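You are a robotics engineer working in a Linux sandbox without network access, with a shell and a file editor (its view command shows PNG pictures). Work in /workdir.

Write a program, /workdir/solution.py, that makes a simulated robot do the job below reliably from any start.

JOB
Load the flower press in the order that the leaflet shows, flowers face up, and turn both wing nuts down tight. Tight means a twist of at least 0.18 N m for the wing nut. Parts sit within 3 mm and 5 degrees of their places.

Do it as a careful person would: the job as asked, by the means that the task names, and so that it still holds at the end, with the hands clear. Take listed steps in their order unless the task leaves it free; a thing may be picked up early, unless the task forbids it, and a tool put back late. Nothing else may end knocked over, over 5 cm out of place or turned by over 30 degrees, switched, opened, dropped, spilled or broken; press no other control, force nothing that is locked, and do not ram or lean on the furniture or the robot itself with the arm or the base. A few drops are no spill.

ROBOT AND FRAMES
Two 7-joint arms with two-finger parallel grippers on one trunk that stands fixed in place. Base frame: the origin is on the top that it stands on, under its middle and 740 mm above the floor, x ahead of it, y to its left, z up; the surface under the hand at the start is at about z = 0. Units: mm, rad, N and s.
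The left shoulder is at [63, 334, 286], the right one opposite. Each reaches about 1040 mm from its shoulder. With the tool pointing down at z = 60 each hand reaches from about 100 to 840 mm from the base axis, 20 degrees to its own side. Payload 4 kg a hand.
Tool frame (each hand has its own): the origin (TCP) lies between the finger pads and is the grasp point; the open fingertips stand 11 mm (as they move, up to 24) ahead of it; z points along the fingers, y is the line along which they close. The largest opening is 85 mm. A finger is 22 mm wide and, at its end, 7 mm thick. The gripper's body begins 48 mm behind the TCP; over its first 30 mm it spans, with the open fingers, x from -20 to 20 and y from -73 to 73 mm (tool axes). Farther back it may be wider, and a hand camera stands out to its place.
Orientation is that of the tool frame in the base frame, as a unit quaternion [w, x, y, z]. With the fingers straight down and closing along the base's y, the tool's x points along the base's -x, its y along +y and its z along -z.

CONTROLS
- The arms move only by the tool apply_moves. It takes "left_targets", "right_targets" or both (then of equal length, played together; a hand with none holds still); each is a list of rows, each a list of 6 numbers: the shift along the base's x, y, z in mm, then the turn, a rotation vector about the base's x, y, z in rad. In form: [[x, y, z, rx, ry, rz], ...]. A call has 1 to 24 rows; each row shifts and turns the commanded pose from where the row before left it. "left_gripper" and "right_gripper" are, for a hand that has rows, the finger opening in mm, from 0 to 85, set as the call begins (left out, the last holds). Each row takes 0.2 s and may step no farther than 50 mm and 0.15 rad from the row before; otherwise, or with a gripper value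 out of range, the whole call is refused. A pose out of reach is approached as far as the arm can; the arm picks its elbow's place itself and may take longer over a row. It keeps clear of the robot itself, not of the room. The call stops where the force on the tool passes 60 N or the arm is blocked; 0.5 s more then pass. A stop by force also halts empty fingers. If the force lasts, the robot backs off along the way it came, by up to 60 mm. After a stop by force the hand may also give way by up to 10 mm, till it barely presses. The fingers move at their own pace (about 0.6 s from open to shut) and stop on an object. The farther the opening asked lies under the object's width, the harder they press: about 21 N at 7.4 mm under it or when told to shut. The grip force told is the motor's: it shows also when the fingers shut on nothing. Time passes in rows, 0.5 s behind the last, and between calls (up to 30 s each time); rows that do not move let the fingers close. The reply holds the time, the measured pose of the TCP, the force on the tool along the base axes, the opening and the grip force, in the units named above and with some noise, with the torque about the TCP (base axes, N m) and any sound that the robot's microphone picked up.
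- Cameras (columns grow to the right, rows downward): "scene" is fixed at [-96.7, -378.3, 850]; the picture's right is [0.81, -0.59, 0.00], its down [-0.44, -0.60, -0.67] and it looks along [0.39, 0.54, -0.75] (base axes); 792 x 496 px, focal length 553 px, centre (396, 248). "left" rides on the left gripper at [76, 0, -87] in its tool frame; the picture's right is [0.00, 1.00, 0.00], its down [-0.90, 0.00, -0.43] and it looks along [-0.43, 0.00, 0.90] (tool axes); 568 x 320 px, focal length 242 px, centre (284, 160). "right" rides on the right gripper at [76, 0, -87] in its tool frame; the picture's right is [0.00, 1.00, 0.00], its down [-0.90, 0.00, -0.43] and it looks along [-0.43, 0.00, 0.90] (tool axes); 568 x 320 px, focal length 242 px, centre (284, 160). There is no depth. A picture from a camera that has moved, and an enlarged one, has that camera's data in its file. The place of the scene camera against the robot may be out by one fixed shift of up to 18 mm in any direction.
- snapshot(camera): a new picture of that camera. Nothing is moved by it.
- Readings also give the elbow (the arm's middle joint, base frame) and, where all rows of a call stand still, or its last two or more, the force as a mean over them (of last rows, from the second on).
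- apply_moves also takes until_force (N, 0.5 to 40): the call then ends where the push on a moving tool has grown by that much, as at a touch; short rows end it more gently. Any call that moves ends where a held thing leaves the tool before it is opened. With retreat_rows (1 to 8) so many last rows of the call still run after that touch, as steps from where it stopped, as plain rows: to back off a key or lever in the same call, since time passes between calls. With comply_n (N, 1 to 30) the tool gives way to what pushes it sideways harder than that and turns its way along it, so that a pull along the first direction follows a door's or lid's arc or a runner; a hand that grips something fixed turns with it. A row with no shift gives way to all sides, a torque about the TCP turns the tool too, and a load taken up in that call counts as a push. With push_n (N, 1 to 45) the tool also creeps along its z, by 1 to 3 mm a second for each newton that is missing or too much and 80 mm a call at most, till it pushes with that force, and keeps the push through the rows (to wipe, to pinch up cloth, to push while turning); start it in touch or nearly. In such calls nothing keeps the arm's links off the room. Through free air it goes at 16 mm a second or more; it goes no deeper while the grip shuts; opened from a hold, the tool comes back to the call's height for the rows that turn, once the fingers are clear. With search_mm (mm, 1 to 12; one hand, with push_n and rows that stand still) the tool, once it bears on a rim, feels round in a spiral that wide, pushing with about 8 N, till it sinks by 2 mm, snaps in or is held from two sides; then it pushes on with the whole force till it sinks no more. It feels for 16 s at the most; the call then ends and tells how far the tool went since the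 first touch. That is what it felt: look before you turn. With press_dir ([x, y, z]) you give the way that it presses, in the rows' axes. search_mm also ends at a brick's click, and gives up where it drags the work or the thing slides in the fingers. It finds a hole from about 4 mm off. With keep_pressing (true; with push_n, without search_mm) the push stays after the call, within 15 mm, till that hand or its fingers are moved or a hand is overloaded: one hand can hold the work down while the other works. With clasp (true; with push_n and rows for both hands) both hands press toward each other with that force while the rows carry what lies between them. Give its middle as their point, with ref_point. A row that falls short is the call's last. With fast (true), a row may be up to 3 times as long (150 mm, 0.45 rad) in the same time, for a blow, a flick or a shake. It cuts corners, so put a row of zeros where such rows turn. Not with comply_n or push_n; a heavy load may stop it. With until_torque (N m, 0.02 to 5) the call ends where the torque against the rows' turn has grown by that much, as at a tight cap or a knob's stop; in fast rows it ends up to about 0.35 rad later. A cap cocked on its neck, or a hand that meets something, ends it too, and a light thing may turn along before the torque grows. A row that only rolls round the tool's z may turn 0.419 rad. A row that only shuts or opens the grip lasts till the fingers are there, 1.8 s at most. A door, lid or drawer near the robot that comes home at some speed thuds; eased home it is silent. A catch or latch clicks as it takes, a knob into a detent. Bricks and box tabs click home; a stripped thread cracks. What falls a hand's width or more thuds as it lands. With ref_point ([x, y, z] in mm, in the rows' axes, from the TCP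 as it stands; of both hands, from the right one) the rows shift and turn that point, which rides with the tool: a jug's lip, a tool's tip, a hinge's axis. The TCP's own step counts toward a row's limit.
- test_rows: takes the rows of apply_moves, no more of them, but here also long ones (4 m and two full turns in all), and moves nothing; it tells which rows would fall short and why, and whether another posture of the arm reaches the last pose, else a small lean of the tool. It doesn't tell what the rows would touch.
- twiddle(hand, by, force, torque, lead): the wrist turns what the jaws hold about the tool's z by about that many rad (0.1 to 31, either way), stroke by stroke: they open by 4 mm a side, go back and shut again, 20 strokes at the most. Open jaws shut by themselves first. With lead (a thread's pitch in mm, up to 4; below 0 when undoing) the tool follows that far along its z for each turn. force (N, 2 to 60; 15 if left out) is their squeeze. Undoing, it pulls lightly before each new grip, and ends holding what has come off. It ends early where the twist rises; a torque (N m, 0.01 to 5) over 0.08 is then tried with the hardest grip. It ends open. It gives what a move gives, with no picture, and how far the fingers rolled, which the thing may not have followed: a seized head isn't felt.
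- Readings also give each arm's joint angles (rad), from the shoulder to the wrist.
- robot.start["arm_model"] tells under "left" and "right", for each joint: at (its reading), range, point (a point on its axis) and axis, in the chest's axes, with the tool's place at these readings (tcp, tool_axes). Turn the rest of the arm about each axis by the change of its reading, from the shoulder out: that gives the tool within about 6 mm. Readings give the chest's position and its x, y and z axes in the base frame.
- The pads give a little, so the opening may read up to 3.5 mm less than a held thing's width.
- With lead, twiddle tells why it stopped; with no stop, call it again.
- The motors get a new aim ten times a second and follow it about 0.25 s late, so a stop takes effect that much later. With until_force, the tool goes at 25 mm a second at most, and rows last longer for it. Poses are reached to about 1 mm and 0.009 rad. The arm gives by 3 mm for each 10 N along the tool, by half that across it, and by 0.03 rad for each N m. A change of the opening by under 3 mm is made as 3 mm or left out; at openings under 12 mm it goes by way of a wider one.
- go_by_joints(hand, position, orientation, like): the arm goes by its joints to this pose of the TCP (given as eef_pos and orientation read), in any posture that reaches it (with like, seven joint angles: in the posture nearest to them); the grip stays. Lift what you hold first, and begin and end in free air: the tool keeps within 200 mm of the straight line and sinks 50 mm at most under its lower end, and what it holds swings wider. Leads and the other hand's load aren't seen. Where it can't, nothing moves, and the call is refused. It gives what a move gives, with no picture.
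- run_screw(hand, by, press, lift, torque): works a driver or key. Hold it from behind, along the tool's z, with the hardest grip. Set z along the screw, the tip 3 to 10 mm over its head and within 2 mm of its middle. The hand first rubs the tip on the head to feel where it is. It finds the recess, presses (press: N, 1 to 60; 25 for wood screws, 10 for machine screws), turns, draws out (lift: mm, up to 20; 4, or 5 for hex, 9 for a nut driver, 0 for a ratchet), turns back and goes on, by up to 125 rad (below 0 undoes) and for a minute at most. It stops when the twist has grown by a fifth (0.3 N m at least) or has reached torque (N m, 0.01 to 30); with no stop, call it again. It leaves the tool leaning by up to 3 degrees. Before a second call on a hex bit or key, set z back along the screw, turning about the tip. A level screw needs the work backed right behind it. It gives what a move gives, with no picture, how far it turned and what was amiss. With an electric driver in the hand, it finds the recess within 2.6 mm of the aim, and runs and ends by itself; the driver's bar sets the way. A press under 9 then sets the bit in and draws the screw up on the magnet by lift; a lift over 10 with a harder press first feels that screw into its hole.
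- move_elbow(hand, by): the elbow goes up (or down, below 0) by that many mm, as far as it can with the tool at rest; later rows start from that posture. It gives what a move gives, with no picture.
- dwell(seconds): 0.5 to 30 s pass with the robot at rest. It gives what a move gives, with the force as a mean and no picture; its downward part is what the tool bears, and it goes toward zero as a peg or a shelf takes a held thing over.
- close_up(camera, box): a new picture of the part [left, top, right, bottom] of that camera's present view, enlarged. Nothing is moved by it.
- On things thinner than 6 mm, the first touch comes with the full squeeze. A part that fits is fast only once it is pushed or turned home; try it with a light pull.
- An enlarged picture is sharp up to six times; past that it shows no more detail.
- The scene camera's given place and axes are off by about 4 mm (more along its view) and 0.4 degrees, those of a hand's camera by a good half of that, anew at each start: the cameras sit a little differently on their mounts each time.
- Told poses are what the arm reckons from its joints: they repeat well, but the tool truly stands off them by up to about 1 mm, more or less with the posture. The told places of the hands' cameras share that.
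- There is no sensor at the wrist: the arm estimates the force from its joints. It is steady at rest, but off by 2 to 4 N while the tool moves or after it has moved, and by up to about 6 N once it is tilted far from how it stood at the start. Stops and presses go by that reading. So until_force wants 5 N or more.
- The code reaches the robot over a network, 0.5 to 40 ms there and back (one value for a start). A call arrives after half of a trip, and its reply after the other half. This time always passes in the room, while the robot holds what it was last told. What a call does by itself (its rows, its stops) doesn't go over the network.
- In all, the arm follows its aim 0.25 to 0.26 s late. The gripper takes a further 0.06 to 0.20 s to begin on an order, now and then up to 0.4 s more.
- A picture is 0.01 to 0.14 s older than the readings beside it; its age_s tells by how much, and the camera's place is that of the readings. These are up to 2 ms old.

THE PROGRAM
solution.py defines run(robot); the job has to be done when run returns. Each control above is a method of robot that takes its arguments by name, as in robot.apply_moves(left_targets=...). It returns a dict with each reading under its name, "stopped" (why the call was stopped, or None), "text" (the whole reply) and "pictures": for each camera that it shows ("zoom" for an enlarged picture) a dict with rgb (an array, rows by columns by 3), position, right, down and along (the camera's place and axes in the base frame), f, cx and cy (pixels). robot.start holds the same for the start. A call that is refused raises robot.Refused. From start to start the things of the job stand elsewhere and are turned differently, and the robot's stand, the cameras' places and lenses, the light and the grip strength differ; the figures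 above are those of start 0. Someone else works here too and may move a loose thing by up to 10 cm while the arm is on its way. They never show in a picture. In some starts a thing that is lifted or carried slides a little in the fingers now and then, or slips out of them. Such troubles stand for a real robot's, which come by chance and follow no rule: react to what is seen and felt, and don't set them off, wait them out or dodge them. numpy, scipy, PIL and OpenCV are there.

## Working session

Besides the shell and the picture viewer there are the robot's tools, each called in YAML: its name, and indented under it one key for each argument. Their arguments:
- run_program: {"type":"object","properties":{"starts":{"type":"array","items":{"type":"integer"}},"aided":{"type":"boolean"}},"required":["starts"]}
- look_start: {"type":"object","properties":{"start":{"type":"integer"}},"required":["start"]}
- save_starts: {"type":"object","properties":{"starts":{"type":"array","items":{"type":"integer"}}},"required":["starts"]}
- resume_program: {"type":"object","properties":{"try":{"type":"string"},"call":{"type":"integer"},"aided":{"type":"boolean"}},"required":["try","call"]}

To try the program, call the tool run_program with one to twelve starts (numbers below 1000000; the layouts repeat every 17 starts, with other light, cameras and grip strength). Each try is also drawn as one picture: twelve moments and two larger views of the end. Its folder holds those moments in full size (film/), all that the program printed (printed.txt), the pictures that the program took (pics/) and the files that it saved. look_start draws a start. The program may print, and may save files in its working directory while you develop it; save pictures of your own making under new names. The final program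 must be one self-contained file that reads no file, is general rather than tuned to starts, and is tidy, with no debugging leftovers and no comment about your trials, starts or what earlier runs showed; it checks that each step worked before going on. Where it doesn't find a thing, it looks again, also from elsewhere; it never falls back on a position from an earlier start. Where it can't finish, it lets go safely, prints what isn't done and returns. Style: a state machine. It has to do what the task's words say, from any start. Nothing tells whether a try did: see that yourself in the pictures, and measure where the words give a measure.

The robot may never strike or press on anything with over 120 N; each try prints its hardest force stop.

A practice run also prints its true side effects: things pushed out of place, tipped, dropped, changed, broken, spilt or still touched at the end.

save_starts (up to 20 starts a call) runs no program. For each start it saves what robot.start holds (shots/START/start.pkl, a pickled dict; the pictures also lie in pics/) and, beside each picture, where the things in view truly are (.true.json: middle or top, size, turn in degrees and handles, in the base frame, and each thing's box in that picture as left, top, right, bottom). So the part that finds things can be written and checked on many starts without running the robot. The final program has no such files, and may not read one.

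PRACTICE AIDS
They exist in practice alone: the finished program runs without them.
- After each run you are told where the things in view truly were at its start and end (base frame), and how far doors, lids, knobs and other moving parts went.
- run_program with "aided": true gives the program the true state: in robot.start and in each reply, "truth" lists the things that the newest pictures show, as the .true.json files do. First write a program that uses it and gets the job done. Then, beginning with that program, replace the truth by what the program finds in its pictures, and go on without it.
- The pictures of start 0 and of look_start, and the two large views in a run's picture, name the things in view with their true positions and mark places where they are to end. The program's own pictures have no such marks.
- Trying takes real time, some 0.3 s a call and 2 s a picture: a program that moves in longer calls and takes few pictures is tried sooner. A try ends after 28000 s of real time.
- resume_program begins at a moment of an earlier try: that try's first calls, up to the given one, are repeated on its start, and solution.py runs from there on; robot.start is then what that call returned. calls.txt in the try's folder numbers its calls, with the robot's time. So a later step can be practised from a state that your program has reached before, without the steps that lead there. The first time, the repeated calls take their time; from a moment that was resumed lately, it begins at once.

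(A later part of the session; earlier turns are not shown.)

View /workdir/w/a.png

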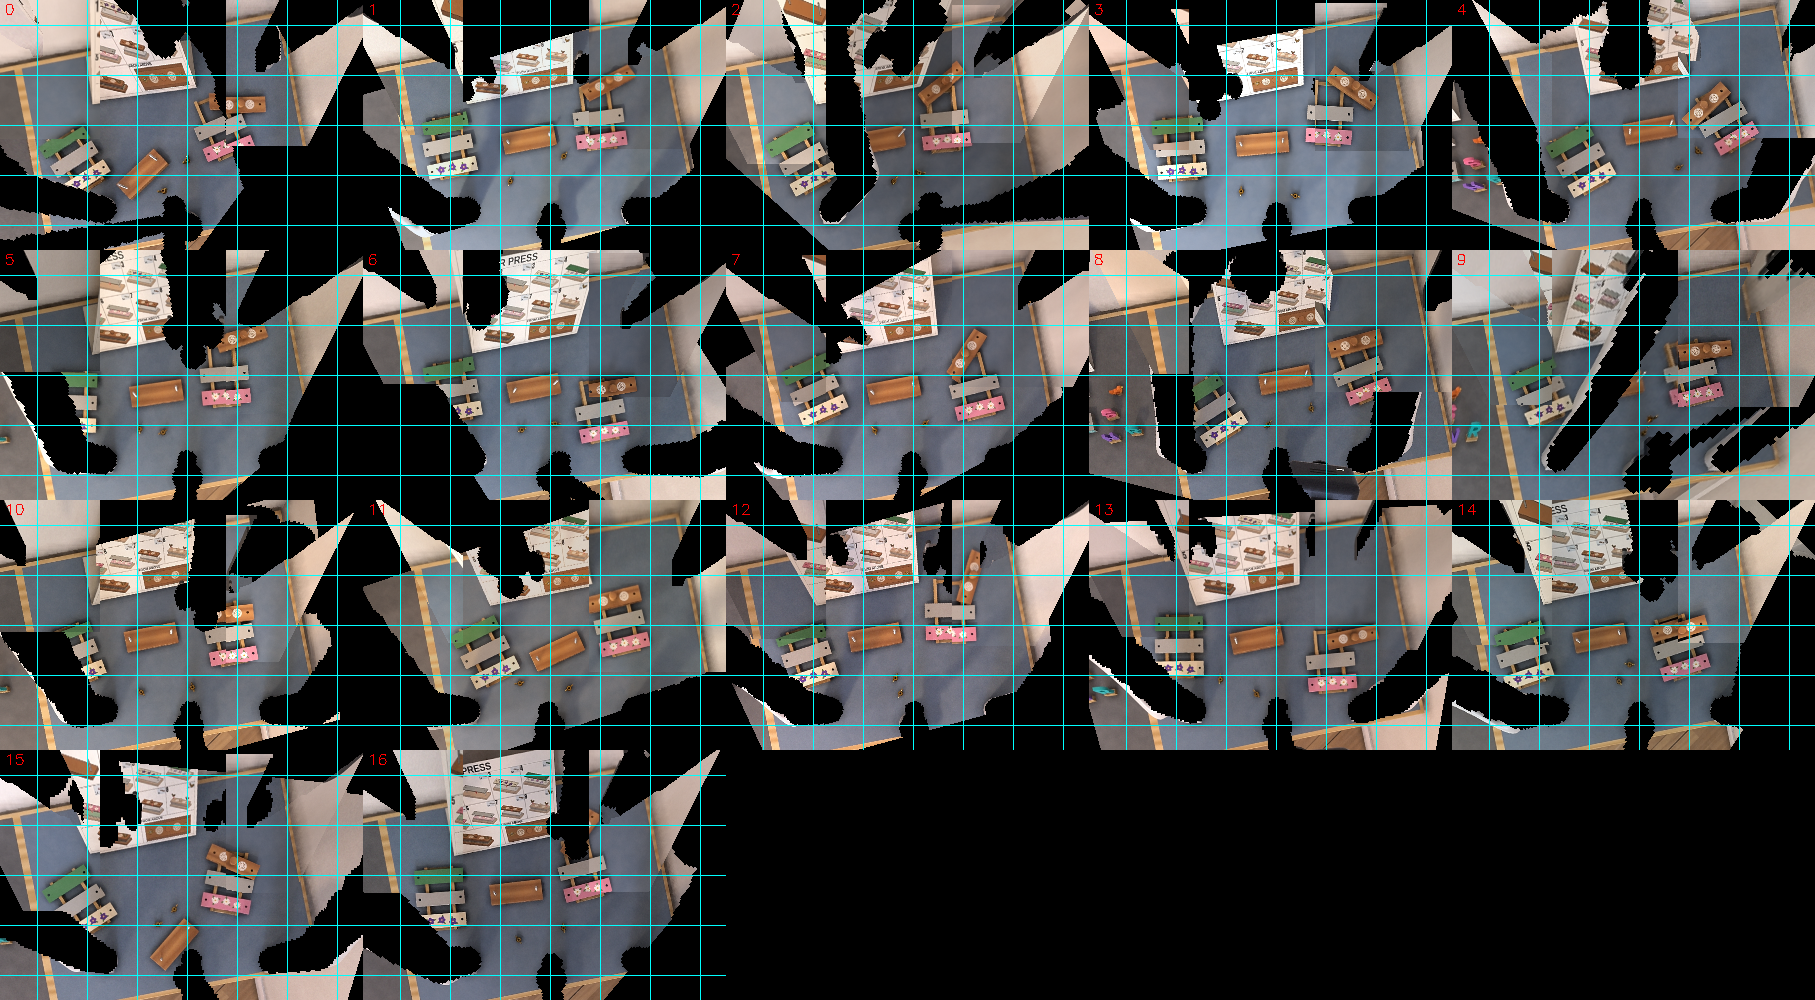

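```bash
cd /workdir && ls dev && wc -l dev/p*.py
```

```text
build.sh
c1.py
c2.py
fake.py
kin0.py
last.sh
lib.py
mast.py
mont.py
off.py
p1_base.py
p2_arms.py
p3_kit.py
p4_views.py
p5_find.py
p5b_fit.py
p5c_shape.py
p6_grips.py
p7_bench.py
p8_job.py
rect.py
t1.py
t2.py
t3.py
t4.py
t5.py
t6.py
t7.py
t8.py
t9.py
wrap.py
x1.py
x2.py
x3.py
x4.py
x_base.py
  113 dev/p1_base.py
  299 dev/p2_arms.py
   84 dev/p3_kit.py
  146 dev/p4_views.py
  129 dev/p5_find.py
  123 dev/p5b_fit.py
  135 dev/p5c_shape.py
  108 dev/p6_grips.py
  120 dev/p7_bench.py
  468 dev/p8_job.py
 1725 total
```

```bash
cd /workdir && cat dev/p1_base.py dev/p2_arms.py
```

```text
"""Load a flower press in the leaflet's order and tighten its two wing nuts.

The file has five parts: the kit's measures, the arms, the pictures, finding things, and the
state machine that does the job. Lengths are in mm, angles in rad, poses are 4 x 4 matrices.
"""
import collections
import contextlib
import copy
import itertools
from dataclasses import dataclass
from typing import Callable

import cv2
import numpy as np
from scipy.spatial.transform import Rotation


# ---------------------------------------------------------------------------------------------
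# Rigid frames
# ---------------------------------------------------------------------------------------------

DOWN = np.diag([1.0, -1.0, -1.0, 1.0])


def shift(x, y, z):
    pose = np.eye(4)
    pose[:3, 3] = x, y, z
    return pose


def turn(x, y, z):
    pose = np.eye(4)
    pose[:3, :3] = cv2.Rodrigues(np.array([x, y, z], float))[0]
    return pose


def nudge(step):
    """The pose of six numbers: a shift, then a rotation vector."""
    return shift(*step[:3]) @ turn(*step[3:])


def grid(*axes):
    """All points that these coordinates make."""
    return np.array(list(itertools.product(*axes)), float)


def inverse(pose):
    result = np.eye(4)
    result[:3, :3] = pose[:3, :3].T
    result[:3, 3] = -pose[:3, :3].T @ pose[:3, 3]
    return result


def apply(pose, points):
    return np.asarray(points, float) @ pose[:3, :3].T + pose[:3, 3]


def difference(goal, start):
    """The shift and the rotation vector, in base axes, that lead from one pose to another."""
    spin = Rotation.from_matrix(goal[:3, :3] @ start[:3, :3].T).as_rotvec()
    return np.r_[goal[:3, 3] - start[:3, 3], spin]


def moved(pose, step):
    """The pose shifted and turned, in base axes, about its own origin."""
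    result = turn(*step[3:]) @ pose
    result[:3, 3] = pose[:3, 3] + step[:3]
    return result


def raised(pose, height):
    return shift(0, 0, height) @ pose


def wrap(angle, period=2 * np.pi):
    return (angle + period / 2) % period - period / 2


def heading(pose):
    """The yaw of a thing that lies about flat, or of a tool that points down or ahead."""
    up = 1 if pose[2, 2] > 0.5 else -1
    return np.arctan2(pose[1, 0] - up * pose[0, 1], pose[0, 0] + up * pose[1, 1])


def tilt(pose):
    return np.arccos(np.clip(pose[2, 2], -1, 1))


def flat_pose(x, y, z, yaw):
    return shift(x, y, z) @ turn(0, 0, yaw)


def tool_pose(x, y, z, yaw, lean=0.0):
    """Fingers down, the camera's side toward yaw; a positive lean lifts the camera."""
    return flat_pose(x, y, z, yaw) @ DOWN @ turn(0, lean, 0)


def either_way(pose):
    """A part looks and fits the same after half a turn."""
    return [pose, pose @ turn(0, 0, np.pi)]


def aligned(pose, other):
    return max(either_way(pose), key=lambda way: way[:3, 0] @ other[:3, 0])


def first(items):
    return items[0]


class Trouble(Exception):
    """A step did not work, and the state machine has to look at things anew."""


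# ---------------------------------------------------------------------------------------------
# The arms
# ---------------------------------------------------------------------------------------------

SIDES = ("left", "right")
FULL_OPENING = 85.0
FINGER_HALF_WIDTH = 11.0
ROW_SHIFT, ROW_TURN, ROW_ROLL = 42.0, 0.14, 0.2
ROWS_PER_CALL, ROWS_PER_LEG = 24, 7
FREE_HEIGHT = 350.0
STILL = [0.0] * 6
TOUCH_FORCE = 6.0

# The hand camera's nominal place on the tool; its axes are the picture's right, down and along.
CAMERA_MOUNT = np.array([[0.0, -0.9021, -0.4314, 76.0],
                         [1.0, 0.0, 0.0, 0.0],
                         [0.0, -0.4314, 0.9021, -87.0],
                         [0.0, 0.0, 0.0, 1.0]])

# Where a hand waits, out of the other's way, with its camera over its half of the table.
WAITING = {"left": tool_pose(270, 570, 440, 1.75, 0.0), "right": tool_pose(330, -260, 450, -1.4, 0.2)}


def fingertip(opening):
    """How far the fingertips stand ahead of the TCP; they swing on links of 57 mm."""
    return np.sqrt(57.15 ** 2 - (opening / 2 - 5.2) ** 2) - 32.3


def row_count(step, pace):
    return max(1, int(np.ceil(max(np.linalg.norm(step[:3]) / pace, np.linalg.norm(step[3:]) / ROW_TURN))))


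def split(step, pace):
    """Equal rows that make up a step."""
    count = row_count(step, pace)
    return [step / count] * count


def capsule(start, end, radius, count):
    """Balls (x, y, z, radius) along a line."""
    return np.c_[np.linspace(start, end, count), np.full(count, float(radius))]


def gap(balls, others):
    if not len(balls) or not len(others):
        return np.inf
    distance = np.linalg.norm(balls[:, None, :3] - others[None, :, :3], axis=2)
    return (distance - balls[:, None, 3] - others[None, :, 3]).min()


def hand_balls(opening):
    """The fingers, the gripper, the hand camera and the wrist's housing, in the tool frame."""
    balls = [(0, 0, -68, 36), (0, 0, -105, 42), (0, 0, -145, 42), (84, 0, -102, 26),
             (56, 24, -165, 27), (56, -24, -165, 27)]
    for side in (-1, 1):
        balls += [(0, side * (opening / 2 + 8), 0, 13), (0, side * (opening / 2.4 + 18), -28, 19),
                  (0, side * (opening / 5 + 34), -58, 22)]
    return np.array(balls, float)


MAST = np.vstack([capsule((-8, 0, 5), (-8, 0, 40), 52, 2), capsule((-90, 0, 105), (55, 0, 105), 31, 6),
                  capsule((0, 0, 115), (-190, 0, 900), 22, 22)])


class Arm:
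    """One arm: what it can reach, and the moves that it makes."""

    def __init__(self, rig, side):
        self.rig, self.side = rig, side
        model = rig.robot.start["arm_model"][side]
        points = np.array(model["point"]) + rig.reading["chest position"]
        self.sign = -np.sign(model["axis"][0][2])
        self.shoulder = np.r_[points[0, :2], points[1, 2]]
        self.upper = np.linalg.norm(points[3] - points[1])
        self.fore = np.linalg.norm(points[5] - points[3])
        self.wrist_to_tool = np.linalg.norm(np.subtract(model["tcp"], model["point"][5]))
        self.column = capsule(self.shoulder * [1, 1, 0.1], self.shoulder, 48, 7)
        self.mount = CAMERA_MOUNT
        self.calibrated = False
        self.load = np.zeros((0, 4))

    @property
    def other(self):
        return self.rig.arms[SIDES[self.side == "left"]]

    def read(self, name):
        return self.rig.reading[f"{self.side}_{name}"]

    @property
    def pose(self):
        pose = shift(*self.read("eef_pos"))
        pose[:3, :3] = Rotation.from_quat(np.roll(self.read("orientation"), -1)).as_matrix()
        return pose

    @property
    def opening(self):
        return self.read("opening")

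    # What is in reach

    def wrist(self, pose):
        return pose[:3, 3] - pose[:3, 2] * self.wrist_to_tool

    def posture(self, pose):
        """The joint angles and the elbow's place for a pose, with the elbow up."""
        way = self.wrist(pose) - self.shoulder
        bearing, out = np.arctan2(way[1], way[0]), np.hypot(way[0], way[1])
        bend = np.arccos(np.clip((way @ way - self.upper ** 2 - self.fore ** 2) / (2 * self.upper * self.fore), -1, 1))
        lift = np.arctan2(out, way[2]) - np.arctan2(self.fore * np.sin(bend), self.upper + self.fore * np.cos(bend))
        rest = (turn(0, -lift - bend, 0) @ turn(0, 0, -bearing) @ pose)[:3, :3] * [-1, -1, 1]
        joints = np.array([-self.sign * bearing, lift, 0.0, bend, self.sign * np.arctan2(rest[1, 2], rest[0, 2]),
                           tilt(rest), self.sign * np.arctan2(rest[2, 1], -rest[2, 0])])
        elbow = self.shoulder + self.upper * np.r_[np.sin(lift) * np.array([np.cos(bearing), np.sin(bearing)]),
                                                   np.cos(lift)]
        return joints, elbow

    def limbs(self, pose, elbow):
        wrist = self.wrist(pose)
        return np.vstack([capsule(self.shoulder, elbow, 48, 8), capsule(elbow, wrist, 46, 6),
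                          capsule(wrist, apply(pose, (0, 0, -150)), 42, 4)])

    @staticmethod
    def hand(pose, opening, load):
        balls = np.vstack([hand_balls(opening), load])
        return np.c_[apply(pose, balls[:, :3]), balls[:, 3]]

    def body(self, with_hand=True):
        """Balls that cover the arm as it stands now."""
        limbs = np.vstack([self.column, self.limbs(self.pose, np.array(self.read("elbow")))])
        return np.vstack([limbs, self.hand(self.pose, self.opening, self.load)]) if with_hand else limbs[:-4]

    def waiting_body(self):
        pose = WAITING[self.side]
        return np.vstack([self.column, self.limbs(pose, self.posture(pose)[1]),
                          self.hand(pose, FULL_OPENING, self.load)])

    def strain(self, pose, opening=60.0, load=None):
        """Near 0 for an easy pose; it passes 1 where joints run out or the arm comes too close to something."""
        joints, elbow = self.posture(pose)
        limbs = self.limbs(pose, elbow)
        hand = self.hand(pose, opening, self.load if load is None else load)
        fixed = np.vstack([MAST, self.rig.furniture, self.other.waiting_body()])
        room = min(gap(np.vstack([limbs[2:], hand]), fixed), gap(hand, np.vstack([self.column, limbs[:6]])))
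        height = (hand[:6, 2] - hand[:6, 3]).min()
        shares = [(abs(joints[0]) - 1.9) / 0.7, (joints[3] - 2.25) / 0.23, (0.9 - joints[3]) / 0.5,
                  (abs(joints[4]) - 0.8) / 0.9, (0.45 - joints[5]) / 0.33, (joints[5] - 1.8) / 0.19,
                  (abs(joints[6]) - 2.4) / 0.52, (30 - room) / 32, (55 - height) / 30]
        return float(np.sum(np.maximum(shares, 0) ** 2))

    # Moves

    def command(self, rows, opening=None, **options):
        """Play rows, in as many calls as they need. Returns why they stopped, or None."""
        if opening is not None:
            options[f"{self.side}_gripper"] = float(opening)
        for first in range(0, len(rows), ROWS_PER_CALL):
            chunk = [[float(value) for value in row] for row in rows[first:first + ROWS_PER_CALL]]
            reply = self.rig.call("apply_moves", **{f"{self.side}_targets": chunk}, **options)
            if reply["stopped"]:
                return reply["stopped"]
        return None

    def line(self, goal, pace=ROW_SHIFT, opening=None, **options):
        return self.command(split(difference(goal, self.pose), pace), opening, **options)

    def error(self, goal):
        """How far the tool is off a pose, with a turn counted as the shift it makes 100 mm away."""
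        step = difference(goal, self.pose)
        return np.hypot(np.linalg.norm(step[:3]), 100 * np.linalg.norm(step[3:]))

    def reach(self, goal, pace=ROW_SHIFT, opening=None, within=6.0):
        """A straight move through free air that has to arrive, corrected until it is close enough."""
        for _ in range(4):
            stopped = self.line(goal, pace, opening)
            if stopped:
                raise Trouble(f"the {self.side} hand was stopped: {stopped}")
            if self.error(goal) < within:
                return
        if self.error(goal) > max(within, 2.5):
            raise Trouble(f"the {self.side} hand falls short by {self.error(goal):.0f} mm")

    def feel_down_to(self, goal):
        """Go slowly toward a pose until something is touched. Returns the height still missing."""
        self.line(goal, pace=5.0, until_force=TOUCH_FORCE)
        return self.pose[2, 3] - goal[2, 3]

    def set_fingers(self, opening):
        self.command([STILL], opening)
        return self.opening

    def roll(self, angle, **options):
        """Turn the tool about the vertical."""
        count = int(np.ceil(abs(angle) / ROW_ROLL))
        stopped = self.command([[0, 0, 0, 0, 0, angle / count]] * count, **options)
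        if stopped:
            raise Trouble(f"the {self.side} hand was stopped: {stopped}")

    def rise_to(self, height):
        pose = self.pose
        if pose[2, 3] < height - 3:
            self.line(raised(pose, height - pose[2, 3]), pace=25.0)

    def raise_elbow(self):
        """Turning the tool swings the elbow aside, where it could meet the leaflet or a wall."""
        for _ in range(2):
            if np.linalg.norm(self.posture(self.pose)[1] - self.read("elbow")) > 55:
                self.rig.call("move_elbow", hand=self.side, by=200.0)

    def arc(self, start, goal, bulge, hump):
        """Poses, a row apart, that swing the wrist round the shoulder and keep the last joint off its stop."""
        def spread(pose):
            way = self.wrist(pose) - self.shoulder
            bearing, yaw = np.arctan2(way[1], way[0]), heading(pose)
            lean = difference(inverse(tool_pose(0, 0, 0, yaw)) @ pose, np.eye(4))[3:]
            return np.r_[bearing, np.hypot(way[0], way[1]), pose[2, 3], wrap(yaw - bearing), lean]

        def gather(share):
            bearing, out, height, roll, *lean = first + share * (last - first)
            swell = np.sin(np.pi * share)
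            pose = tool_pose(0, 0, 0, bearing + roll) @ turn(*lean)
            pose[:2, 3] = (self.shoulder[:2] + (out + bulge * swell) * np.array([np.cos(bearing), np.sin(bearing)])
                           + pose[:2, 2] * self.wrist_to_tool)
            pose[2, 3] = height + hump * swell ** 0.7
            return pose

        first, last = spread(start), spread(goal)
        if abs(first[3]) > 2.2:
            stop = -self.sign * np.sign(self.read("joint angles")[6]) * np.pi
            first[3] = wrap(first[3] - stop) + stop
        count = 1
        while True:
            poses = [gather(share) for share in np.linspace(0, 1, count + 1)]
            excess = max(row_count(difference(b, a), ROW_SHIFT) for a, b in zip(poses, poses[1:]))
            if excess <= 1:
                return poses[1:]
            count += max(1, count // 5)

    def follow(self, poses, opening):
        """Pass through poses in short calls, with the elbow kept up. Tells whether the tool kept to them."""
        for first in range(0, len(poses), ROWS_PER_LEG):
            self.raise_elbow()
            leg = [self.pose] + poses[first:first + ROWS_PER_LEG]
            rows = [row for a, b in zip(leg, leg[1:]) for row in split(difference(b, a), 1.15 * ROW_SHIFT)]
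            stopped = self.command(rows, opening)
            if stopped:
                raise Trouble(f"the {self.side} hand was stopped: {stopped}")
            if self.error(leg[-1]) > 20:
                return False
        self.raise_elbow()
        return True

    def go_by_joints(self, goal):
        quaternion = np.roll(Rotation.from_matrix(goal[:3, :3]).as_quat(), 1)
        try:
            self.rig.call("go_by_joints", hand=self.side, position=goal[:3, 3].tolist(),
                          orientation=quaternion.tolist(), like=self.posture(goal)[0].tolist())
        except self.rig.robot.Refused as refusal:
            raise Trouble(f"the {self.side} hand has no way there: {refusal}") from None

    def travel(self, goal, opening=None):
        """Go to a pose above the things on the table, by the easiest of a few arcs."""
        start, ways = self.pose, []
        ends = max(self.strain(start, self.opening), self.strain(goal, self.opening))
        for bulge, hump in ((0, 0), (0, 70), (70, 0), (-70, 0), (70, 70), (-70, 70), (0, 170), (120, 170), (0, 280)):
            poses = self.arc(start, goal, bulge, hump)
            worst = max(self.strain(pose, self.opening) for pose in poses)
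            ways.append((worst + (abs(bulge) + hump) / 500, poses))
            if worst < ends + 0.2:
                break
        if not self.follow(min(ways, key=lambda way: way[0])[1], opening):
            self.rise_to(FREE_HEIGHT)
            self.go_by_joints(raised(goal, max(0, FREE_HEIGHT - goal[2, 3])))
        if self.error(goal) > 6:
            self.reach(goal, opening=opening)

    def withdraw(self):
        goal = WAITING[self.side]
        if self.error(goal) > 10:
            self.rise_to(130)
            self.travel(goal, None if len(self.load) else FULL_OPENING)


class Rig:
    """The robot, its newest readings, and what stands in the arms' way."""

    def __init__(self, robot):
        self.robot = robot
        self.reading = robot.start
        self.furniture = np.zeros((0, 4))
        self.mat_tones = {}
        self.arms = {side: Arm(self, side) for side in SIDES}

    def call(self, control, **arguments):
        reply = getattr(self.robot, control)(**arguments)
        if "clock" in reply:
            self.reading = reply
        return reply
```

```bash
cd /workdir && cat dev/p3_kit.py dev/p4_views.py dev/p5_find.py
```

```text
# ---------------------------------------------------------------------------------------------
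# The kit. A part's frame lies in the middle of its underside, with x along its length.
# ---------------------------------------------------------------------------------------------

@dataclass(frozen=True)
class Kind:
    name: str
    length: float
    width: float
    height: float
    hole: float = 0.0
    colour: str = ""
    marks: str = ""

    @property
    def half(self):
        return np.array([self.length, self.width, self.height]) / 2


BASE = Kind("press base", 204, 80, 16, 0, "orange")
VENT = Kind("vent card", 190, 54, 4, 5.5, "pale")
VIOLET = Kind("violet blotter", 190, 54, 4, 5.5, "pale", "violet")
FELT = Kind("felt pad", 190, 54, 4, 5.5, "green")
DAISY = Kind("daisy blotter", 190, 54, 4, 5.5, "pink", "pale")
BOARD = Kind("top board", 204, 58, 12, 5.0, "orange", "pale")
NUT = Kind("wing nut", 39, 14.8, 9.5, 4.0, "gold")
KNOB = Kind("knob", 28, 28, 34)

LAYERS = (VENT, VIOLET, FELT, DAISY, VENT, BOARD)
ENDS = (-1, 1)
POST_X, POST_RADIUS, POST_TOP = 80.0, 4.0, 59.0
STACK_TOP = BASE.height + sum(kind.height for kind in LAYERS)
NUT_FLAT, NUT_MIDDLE = np.pi / 8, 7.0
THREAD_PITCH, THREAD_START = 1.25, 55.4


@dataclass(eq=False)
class Thing:
    kind: Kind
    pose: np.ndarray
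    face_up: bool = True
    likeness: float = 1.0

    @property
    def place(self):
        return self.pose[:3, 3]

    def solid(self, margin=0.0):
        """The corners of the thing's box."""
        corners = grid(*[(-half - margin, half + margin) for half in self.kind.half])
        return apply(self.pose, corners + (0, 0, self.kind.height / 2))

    def distance(self, points):
        """From points to the thing's box."""
        inside = apply(inverse(self.pose), points) - (0, 0, self.kind.height / 2)
        return np.linalg.norm(np.maximum(np.abs(inside) - self.kind.half, 0), axis=-1)


def same(thing, other):
    """Whether two sightings are of one thing."""
    way = np.r_[thing.place[:2] - other.place[:2], 0]
    near = np.linalg.norm(way) < 28 if thing.kind is NUT else other.distance(other.place + way) < 20
    return near and thing.kind.colour == other.kind.colour


# The leaflet's frame lies in the middle of its lower edge, x to the reader's right, y away from them.
LEAFLET_WIDTH, LEAFLET_HEIGHT, LEAFLET_SLOPE = 420.0, 297.0, 1.1


def on_leaflet(across, up, depth=(0,)):
    """Points of the sheet, in the leaflet's frame."""
    return apply(turn(LEAFLET_SLOPE, 0, 0), grid(across, up, depth))


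def leaflet_balls(pose):
    points = on_leaflet(np.linspace(-195, 195, 12), np.linspace(12, LEAFLET_HEIGHT - 12, 9), (-8,))
    return np.c_[apply(pose, points), np.full(len(points), 26.0)]


def leaflet_solid(pose):
    sheet = on_leaflet((-LEAFLET_WIDTH / 2 - 8, LEAFLET_WIDTH / 2 + 8), (0, LEAFLET_HEIGHT))
    return apply(pose, np.vstack([sheet, sheet * (1, 1.4, 0)]))


# ---------------------------------------------------------------------------------------------
# Pictures
# ---------------------------------------------------------------------------------------------

TABLE = (30.0, -480.0, 740.0, 590.0)


# The middle and the spread of each colour's tones (see View.measure_tones).
COLOURS = {"mat": ((0.0, 0.0, -0.1), (0.07, 0.07, 0.45)),
           "pale": ((0.11, -0.18, 0.45), (0.06, 0.07, 0.28)),
           "green": ((-0.26, -0.47, 0.05), (0.10, 0.13, 0.40)),
           "pink": ((0.48, 0.01, 0.12), (0.12, 0.09, 0.35)),
           "violet": ((0.45, 0.55, -0.5), (0.15, 0.20, 0.35)),
           "orange": ((0.45, -0.52, -0.1), (0.07, 0.10, 0.30)),
           "beech": ((0.28, -0.46, 0.3), (0.05, 0.10, 0.18)),
           "gold": ((0.37, -1.05, -0.3), (0.13, 0.27, 0.55))}
LABEL = {name: number for number, name in enumerate(COLOURS)}
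NO_COLOUR, UNSEEN = -1, -2


def on_table(points):
    return np.all((points[..., :2] > TABLE[:2]) & (points[..., :2] < TABLE[2:]), axis=-1)


def finger_solids(opening):
    """Corner points of convex solids that cover the fingers, in the tool frame."""
    pad, tip = opening / 2, fingertip(opening)
    sections = [[(11.5, pad - 0.5, tip), (11.5, pad + 8, tip), (11.5, pad - 0.5, tip - 39)],
                [(9, pad + 4, tip - 4), (9, pad + 15, tip - 9), (13, pad + 23, tip - 40), (13, pad, tip - 38)],
                [(18, pad - 1, tip - 43), (13, pad + 25, tip - 38), (18, 72, -65), (18, 12, -70)],
                [(17, 0, -49), (17, 40, -49), (17, 40, -70), (17, 0, -70)]]
    return [np.array([(way * x, side * y, z) for x, y, z in section for way in (-1, 1)])
            for section in sections for side in (-1, 1)]


class View:
    """A picture, the pose of its camera, and the pixels that the robot hides."""

    def __init__(self, picture, rig, arm=None):
        self.arm, self.focal = arm, picture["f"]
        self.centre = np.array([picture["cx"], picture["cy"]]) - 0.5
        self.rgb = np.asarray(picture["rgb"], np.float32)
        self.size = np.array(self.rgb.shape[1::-1])
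        self.told = shift(*picture["position"])
        self.told[:3, :3] = np.c_[picture["right"], picture["down"], picture["along"]]
        self.tool = arm.pose if arm else None
        self.trust = 1.0 if arm else 0.85
        self.free = self.mask(np.vstack([MAST] + [each.body(each is not arm) for each in rig.arms.values()]))
        if arm:
            for solid in finger_solids(arm.opening):
                self.hide(apply(self.tool, solid))
        self.tones = self.measure_tones(rig.mat_tones)
        self.labels = self.name_colours()

    @property
    def pose(self):
        return self.tool @ self.arm.mount if self.arm else self.told

    def project(self, points, pose=None):
        seen = apply(inverse(self.pose if pose is None else pose), points)
        return seen[..., :2] / np.maximum(seen[..., 2:], 1.0) * self.focal + self.centre

    def rays(self, stride):
        """Unit directions of every so many pixels."""
        columns, rows = np.meshgrid(*(np.arange(stride / 2 - 0.5, size, stride) for size in self.size))
        rays = np.dstack([columns - self.centre[0], rows - self.centre[1], np.full(rows.shape, self.focal)])
        return rays @ self.pose[:3, :3].T / np.linalg.norm(rays, axis=2, keepdims=True)

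    def mask(self, balls):
        way = balls[:, :3] - self.pose[:3, 3]
        tangent = np.sum(way ** 2, axis=1) - (balls[:, 3] + 4) ** 2
        hidden = np.any(self.rays(4) @ way[tangent > 0].T > np.sqrt(tangent[tangent > 0]), axis=2)
        return cv2.resize(np.uint8(~hidden), self.size.tolist(), interpolation=cv2.INTER_NEAREST)

    def hide(self, solid):
        """Take the picture of a convex solid out of the usable pixels."""
        outline = cv2.convexHull(np.int32(np.clip(self.project(solid), -9000, 9000).round()))
        cv2.fillConvexPoly(self.free, outline, 0)

    @staticmethod
    def sample(image, pixels):
        flat = np.float32(pixels).reshape(-1, pixels.shape[-2], 2)
        return cv2.remap(image, flat, None, cv2.INTER_LINEAR).reshape(pixels.shape[:-1] + image.shape[2:])

    def shows(self, pixels):
        return self.sample(self.free * 255, pixels) > 250

    def measure_tones(self, memory):
        """Logarithms of red over green, of blue over green and of green, each less that of the table's mat."""
        logs = np.log(cv2.GaussianBlur(self.rgb, (0, 0), 0.6) + 8)
        tones = np.dstack([logs[..., 0] - logs[..., 1], logs[..., 2] - logs[..., 1], logs[..., 1]])
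        rays, eye = self.rays(4), self.pose[:3, 3]
        pixels = self.project(eye + rays * 100)
        usable = on_table(eye - rays * eye[2] / np.minimum(rays[..., 2:], -0.01)) & self.shows(pixels)
        table = self.sample(tones, pixels)[usable]
        if self.arm not in memory and len(table) > 200:
            by_blueness = table[np.argsort(table[:, 1] - table[:, 0])]
            memory[self.arm] = np.median(by_blueness[int(0.6 * len(table)):int(0.9 * len(table))], axis=0)
        usual = memory.get(self.arm, np.float32([-0.04, 0.1, 4.8]))
        mat = table[np.all(np.abs(table - usual) < (0.06, 0.06, 0.6), axis=1)]
        return tones - (np.median(mat, axis=0) if len(mat) > 200 else usual)

    def name_colours(self):
        """The number of each pixel's nearest colour, or NO_COLOUR."""
        distances = np.array([np.sum(((self.tones - np.float32(middle)) / np.float32(spread)) ** 2, axis=2)
                              for middle, spread in COLOURS.values()])
        labels = np.where(distances.min(axis=0) < 14, distances.argmin(axis=0), NO_COLOUR)
        labels[self.rgb[..., :2].min(axis=2) > 245] = LABEL["pale"]
        return labels.astype(np.int8)

    def colours_at(self, points):
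        """The colour's number at each point, or UNSEEN."""
        pixels = np.rint(self.project(points)).astype(np.int32)
        inside = np.all((pixels >= 0) & (pixels < self.size), axis=-1)
        columns, rows = np.moveaxis(pixels * inside[..., None], -1, 0)
        return np.where(inside & (self.free[rows, columns] > 0), self.labels[rows, columns], UNSEEN)

    def covers(self, thing):
        return np.mean(self.colours_at(apply(thing.pose, border(thing.kind, 0, thing.kind.height))) != UNSEEN) > 0.8

    def without(self, *solids):
        """The same picture, less what these solids hide."""
        view = copy.copy(self)
        view.free = self.free.copy()
        for solid in solids:
            view.hide(solid)
        return view


def look(rig, arm=None):
    """A picture by a hand's camera, or else by the scene camera."""
    camera = arm.side if arm else "scene"
    return View(rig.call("snapshot", camera=camera)["pictures"][camera], rig, arm)


def look_closely(arm, point, size):
    """An enlarged picture, so many mm high, round a point."""
    lens = arm.rig.robot.start["pictures"][arm.side]
    seen = apply(inverse(arm.pose @ arm.mount), point)
    whole = np.array(np.shape(lens["rgb"])[1::-1])
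    half = np.minimum(np.array([1.4, 1.0]) * size / 2 * lens["f"] / max(seen[2], 60), whole / 2)
    middle = np.clip(seen[:2] / max(seen[2], 60) * lens["f"] + (lens["cx"], lens["cy"]), half, whole - half)
    box = [int(edge) for edge in (*middle - half, *middle + half)]
    return View(arm.rig.call("close_up", camera=arm.side, box=box)["pictures"]["zoom"], arm.rig, arm)


# ---------------------------------------------------------------------------------------------
# Finding things by their colours. A pattern is a list of (points, colour, whether it is wanted).
# ---------------------------------------------------------------------------------------------

def border(kind, margin, height):
    """Points along a part's outline, a margin outside it."""
    length, width = kind.half[:2] + margin
    return np.vstack([grid(np.linspace(-length, length, 9), (-width, width), (height,)),
                      grid((-length, length), np.linspace(-0.6 * width, 0.6 * width, 4), (height,))])


def part_pattern(kind):
    return [(np.vstack([border(kind, -4, kind.height), border(kind, -9, kind.height)]), kind.colour, True),
            (border(kind, 7, kind.height), kind.colour, False)]


def press_pattern(top, height):
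    """The base, with the upper face of its topmost layer at this height."""
    if top is BASE:
        return part_pattern(BASE)
    rim = [] if top is BOARD else [(border(BASE, -3, BASE.height), "orange", True)]
    return rim + [(np.vstack([border(top, -4, height), border(top, -9, height)]), top.colour, True),
                  (border(BASE, 9, BASE.height), "orange", False)]


def leaflet_pattern():
    edge = np.linspace(-200, 200, 17)
    return [(on_leaflet(edge, (9,)), "pale", True), (grid(edge, (-12,), (0,)), "pale", False),
            (on_leaflet((-202, 202), (10, 40, 80, 130, 190)), "pale", True),
            (on_leaflet((-224, 224), (2, 10, 18)), "pale", False)]


def likeness(views, pattern, places, height):
    """From 0 to 1, how well the pictures show a pattern at each of the places (x, y, yaw)."""
    cos, sin = np.cos(places[:, 2:]), np.sin(places[:, 2:])
    score = np.ones(len(places))
    for points, colour, wanted in pattern:
        x, y, z = points.T
        world = np.dstack([places[:, :1] + cos * x - sin * y, places[:, 1:2] + sin * x + cos * y,
                           np.broadcast_to(z + height, (len(places), len(z)))])
        labels = np.hstack([view.colours_at(world) for view in views])
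        seen = np.sum(labels != UNSEEN, axis=1)
        right = np.sum(labels == LABEL[colour], axis=1)
        right = right if wanted else seen - right
        score *= right / np.maximum(seen, (0.7 if wanted else 0.5) * len(points))
    return score


def search(views, pattern, seeds, yaws, height, count):
    """The best few distinct matches of a pattern, as (likeness, pose)."""
    places = np.c_[np.repeat(seeds, len(yaws), axis=0), np.tile(yaws, len(seeds))]
    scores, found = likeness(views, pattern, places, height), []
    for _ in range(count if len(places) else 0):
        if scores.max() < 0.2:
            break
        place = places[scores.argmax()]
        scores[np.linalg.norm(places[:, :2] - place[:2], axis=1) < 40] = 0
        for size in (4.0, 2.0, 1.0):
            near = place + grid(*[range(-2, 3)] * 3) * (size, size, size / 100)
            local = likeness(views, pattern, near, height)
            place = near[local > local.max() - 0.02].mean(axis=0)
        found.append((local.max(), flat_pose(place[0], place[1], height, place[2])))
    return sorted(found, key=lambda match: -match[0])


def seeds_of(view, colour, height):
    """Places on the table with a good share of a colour about them."""
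    xs, ys = np.arange(TABLE[0], TABLE[2], 8.0), np.arange(TABLE[1], TABLE[3], 8.0)
    points = np.dstack(np.meshgrid(xs, ys, [height], indexing="ij"))
    share = cv2.blur(np.float32(view.colours_at(points) == LABEL[colour]), (7, 7))
    return points[share > 0.25][:, :2]


HALF_TURN = np.arange(0, np.pi, np.pi / 24)
MIDDLE = grid(np.linspace(-60, 60, 25), (-9, -4, 4, 9), (0,))


def find_leaflet(views):
    seeds = grid(np.arange(300, TABLE[2], 16), np.arange(TABLE[1], TABLE[3], 30))
    matches = search(views, leaflet_pattern(), seeds, np.arange(-2.5, -0.6, 0.08), 0.0, 8)
    return matches[0][1] if matches and matches[0][0] > 0.4 else None


def find_press(view, top, height):
    """The best match of the press, as (likeness, pose)."""
    seeds = seeds_of(view, top.colour, height)
    return (search([view], press_pattern(top, height), seeds, HALF_TURN, 0.0, 3) + [(0.0, None)])[0]


def marked(view, kind, pose):
    """Whether the middle of a part shows the marks that this kind has on its face."""
    labels = view.colours_at(apply(pose, MIDDLE + (0, 0, kind.height)))
    return np.sum(labels == LABEL[kind.marks]) > 0.1 * max(np.sum(labels != UNSEEN), 30)


def find_layers(view, height=10.0):
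    """The cards and the top board that a picture shows."""
    found = []
    for kind in (VENT, FELT, DAISY, BOARD):
        seeds = seeds_of(view, kind.colour, height + kind.height)
        for score, pose in search([view], part_pattern(kind), seeds, HALF_TURN, height, 5 if kind is VENT else 3):
            seen = VIOLET if kind is VENT and marked(view, VIOLET, pose) else kind
            if score > 0.4:
                found.append(Thing(seen, pose, not seen.marks or marked(view, seen, pose), score))
    return found


def gold_patches(view, height):
    """The rays to gold patches that would have about a nut's size at this height."""
    gold = cv2.morphologyEx(np.uint8(view.labels == LABEL["gold"]) & view.free, cv2.MORPH_CLOSE, np.ones((3, 3)))
    _, _, stats, centres = cv2.connectedComponentsWithStats(gold)
    rays = np.c_[(centres[1:] - view.centre) / view.focal, np.ones(len(centres) - 1)] @ view.pose[:3, :3].T
    depths = (height - view.pose[2, 3]) / np.minimum(rays[:, 2], -0.01)
    areas = stats[1:, cv2.CC_STAT_AREA] * (depths / view.focal) ** 2
    return [ray / np.linalg.norm(ray) for area, ray in zip(areas, rays) if 70 < area < 1000]


def find_nuts(view):
    found, eye = [], view.pose[:3, 3]
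    for ray in gold_patches(view, NUT_MIDDLE):
        place = eye + ray * (NUT_MIDDLE - eye[2]) / ray[2]
        core = place + np.vstack([circle(12) * radius for radius in (4, 6, 8)])
        depth = -np.median(view.sample(view.tones, view.project(core))[:, 1])
        score = np.mean(view.colours_at(core) == LABEL["gold"]) * np.clip((depth - 0.35) / 0.25, 0, 1)
        if on_table(place) and score > 0.3:
            found.append(Thing(NUT, shift(*place[:2], 0), True, score))
    return found
```

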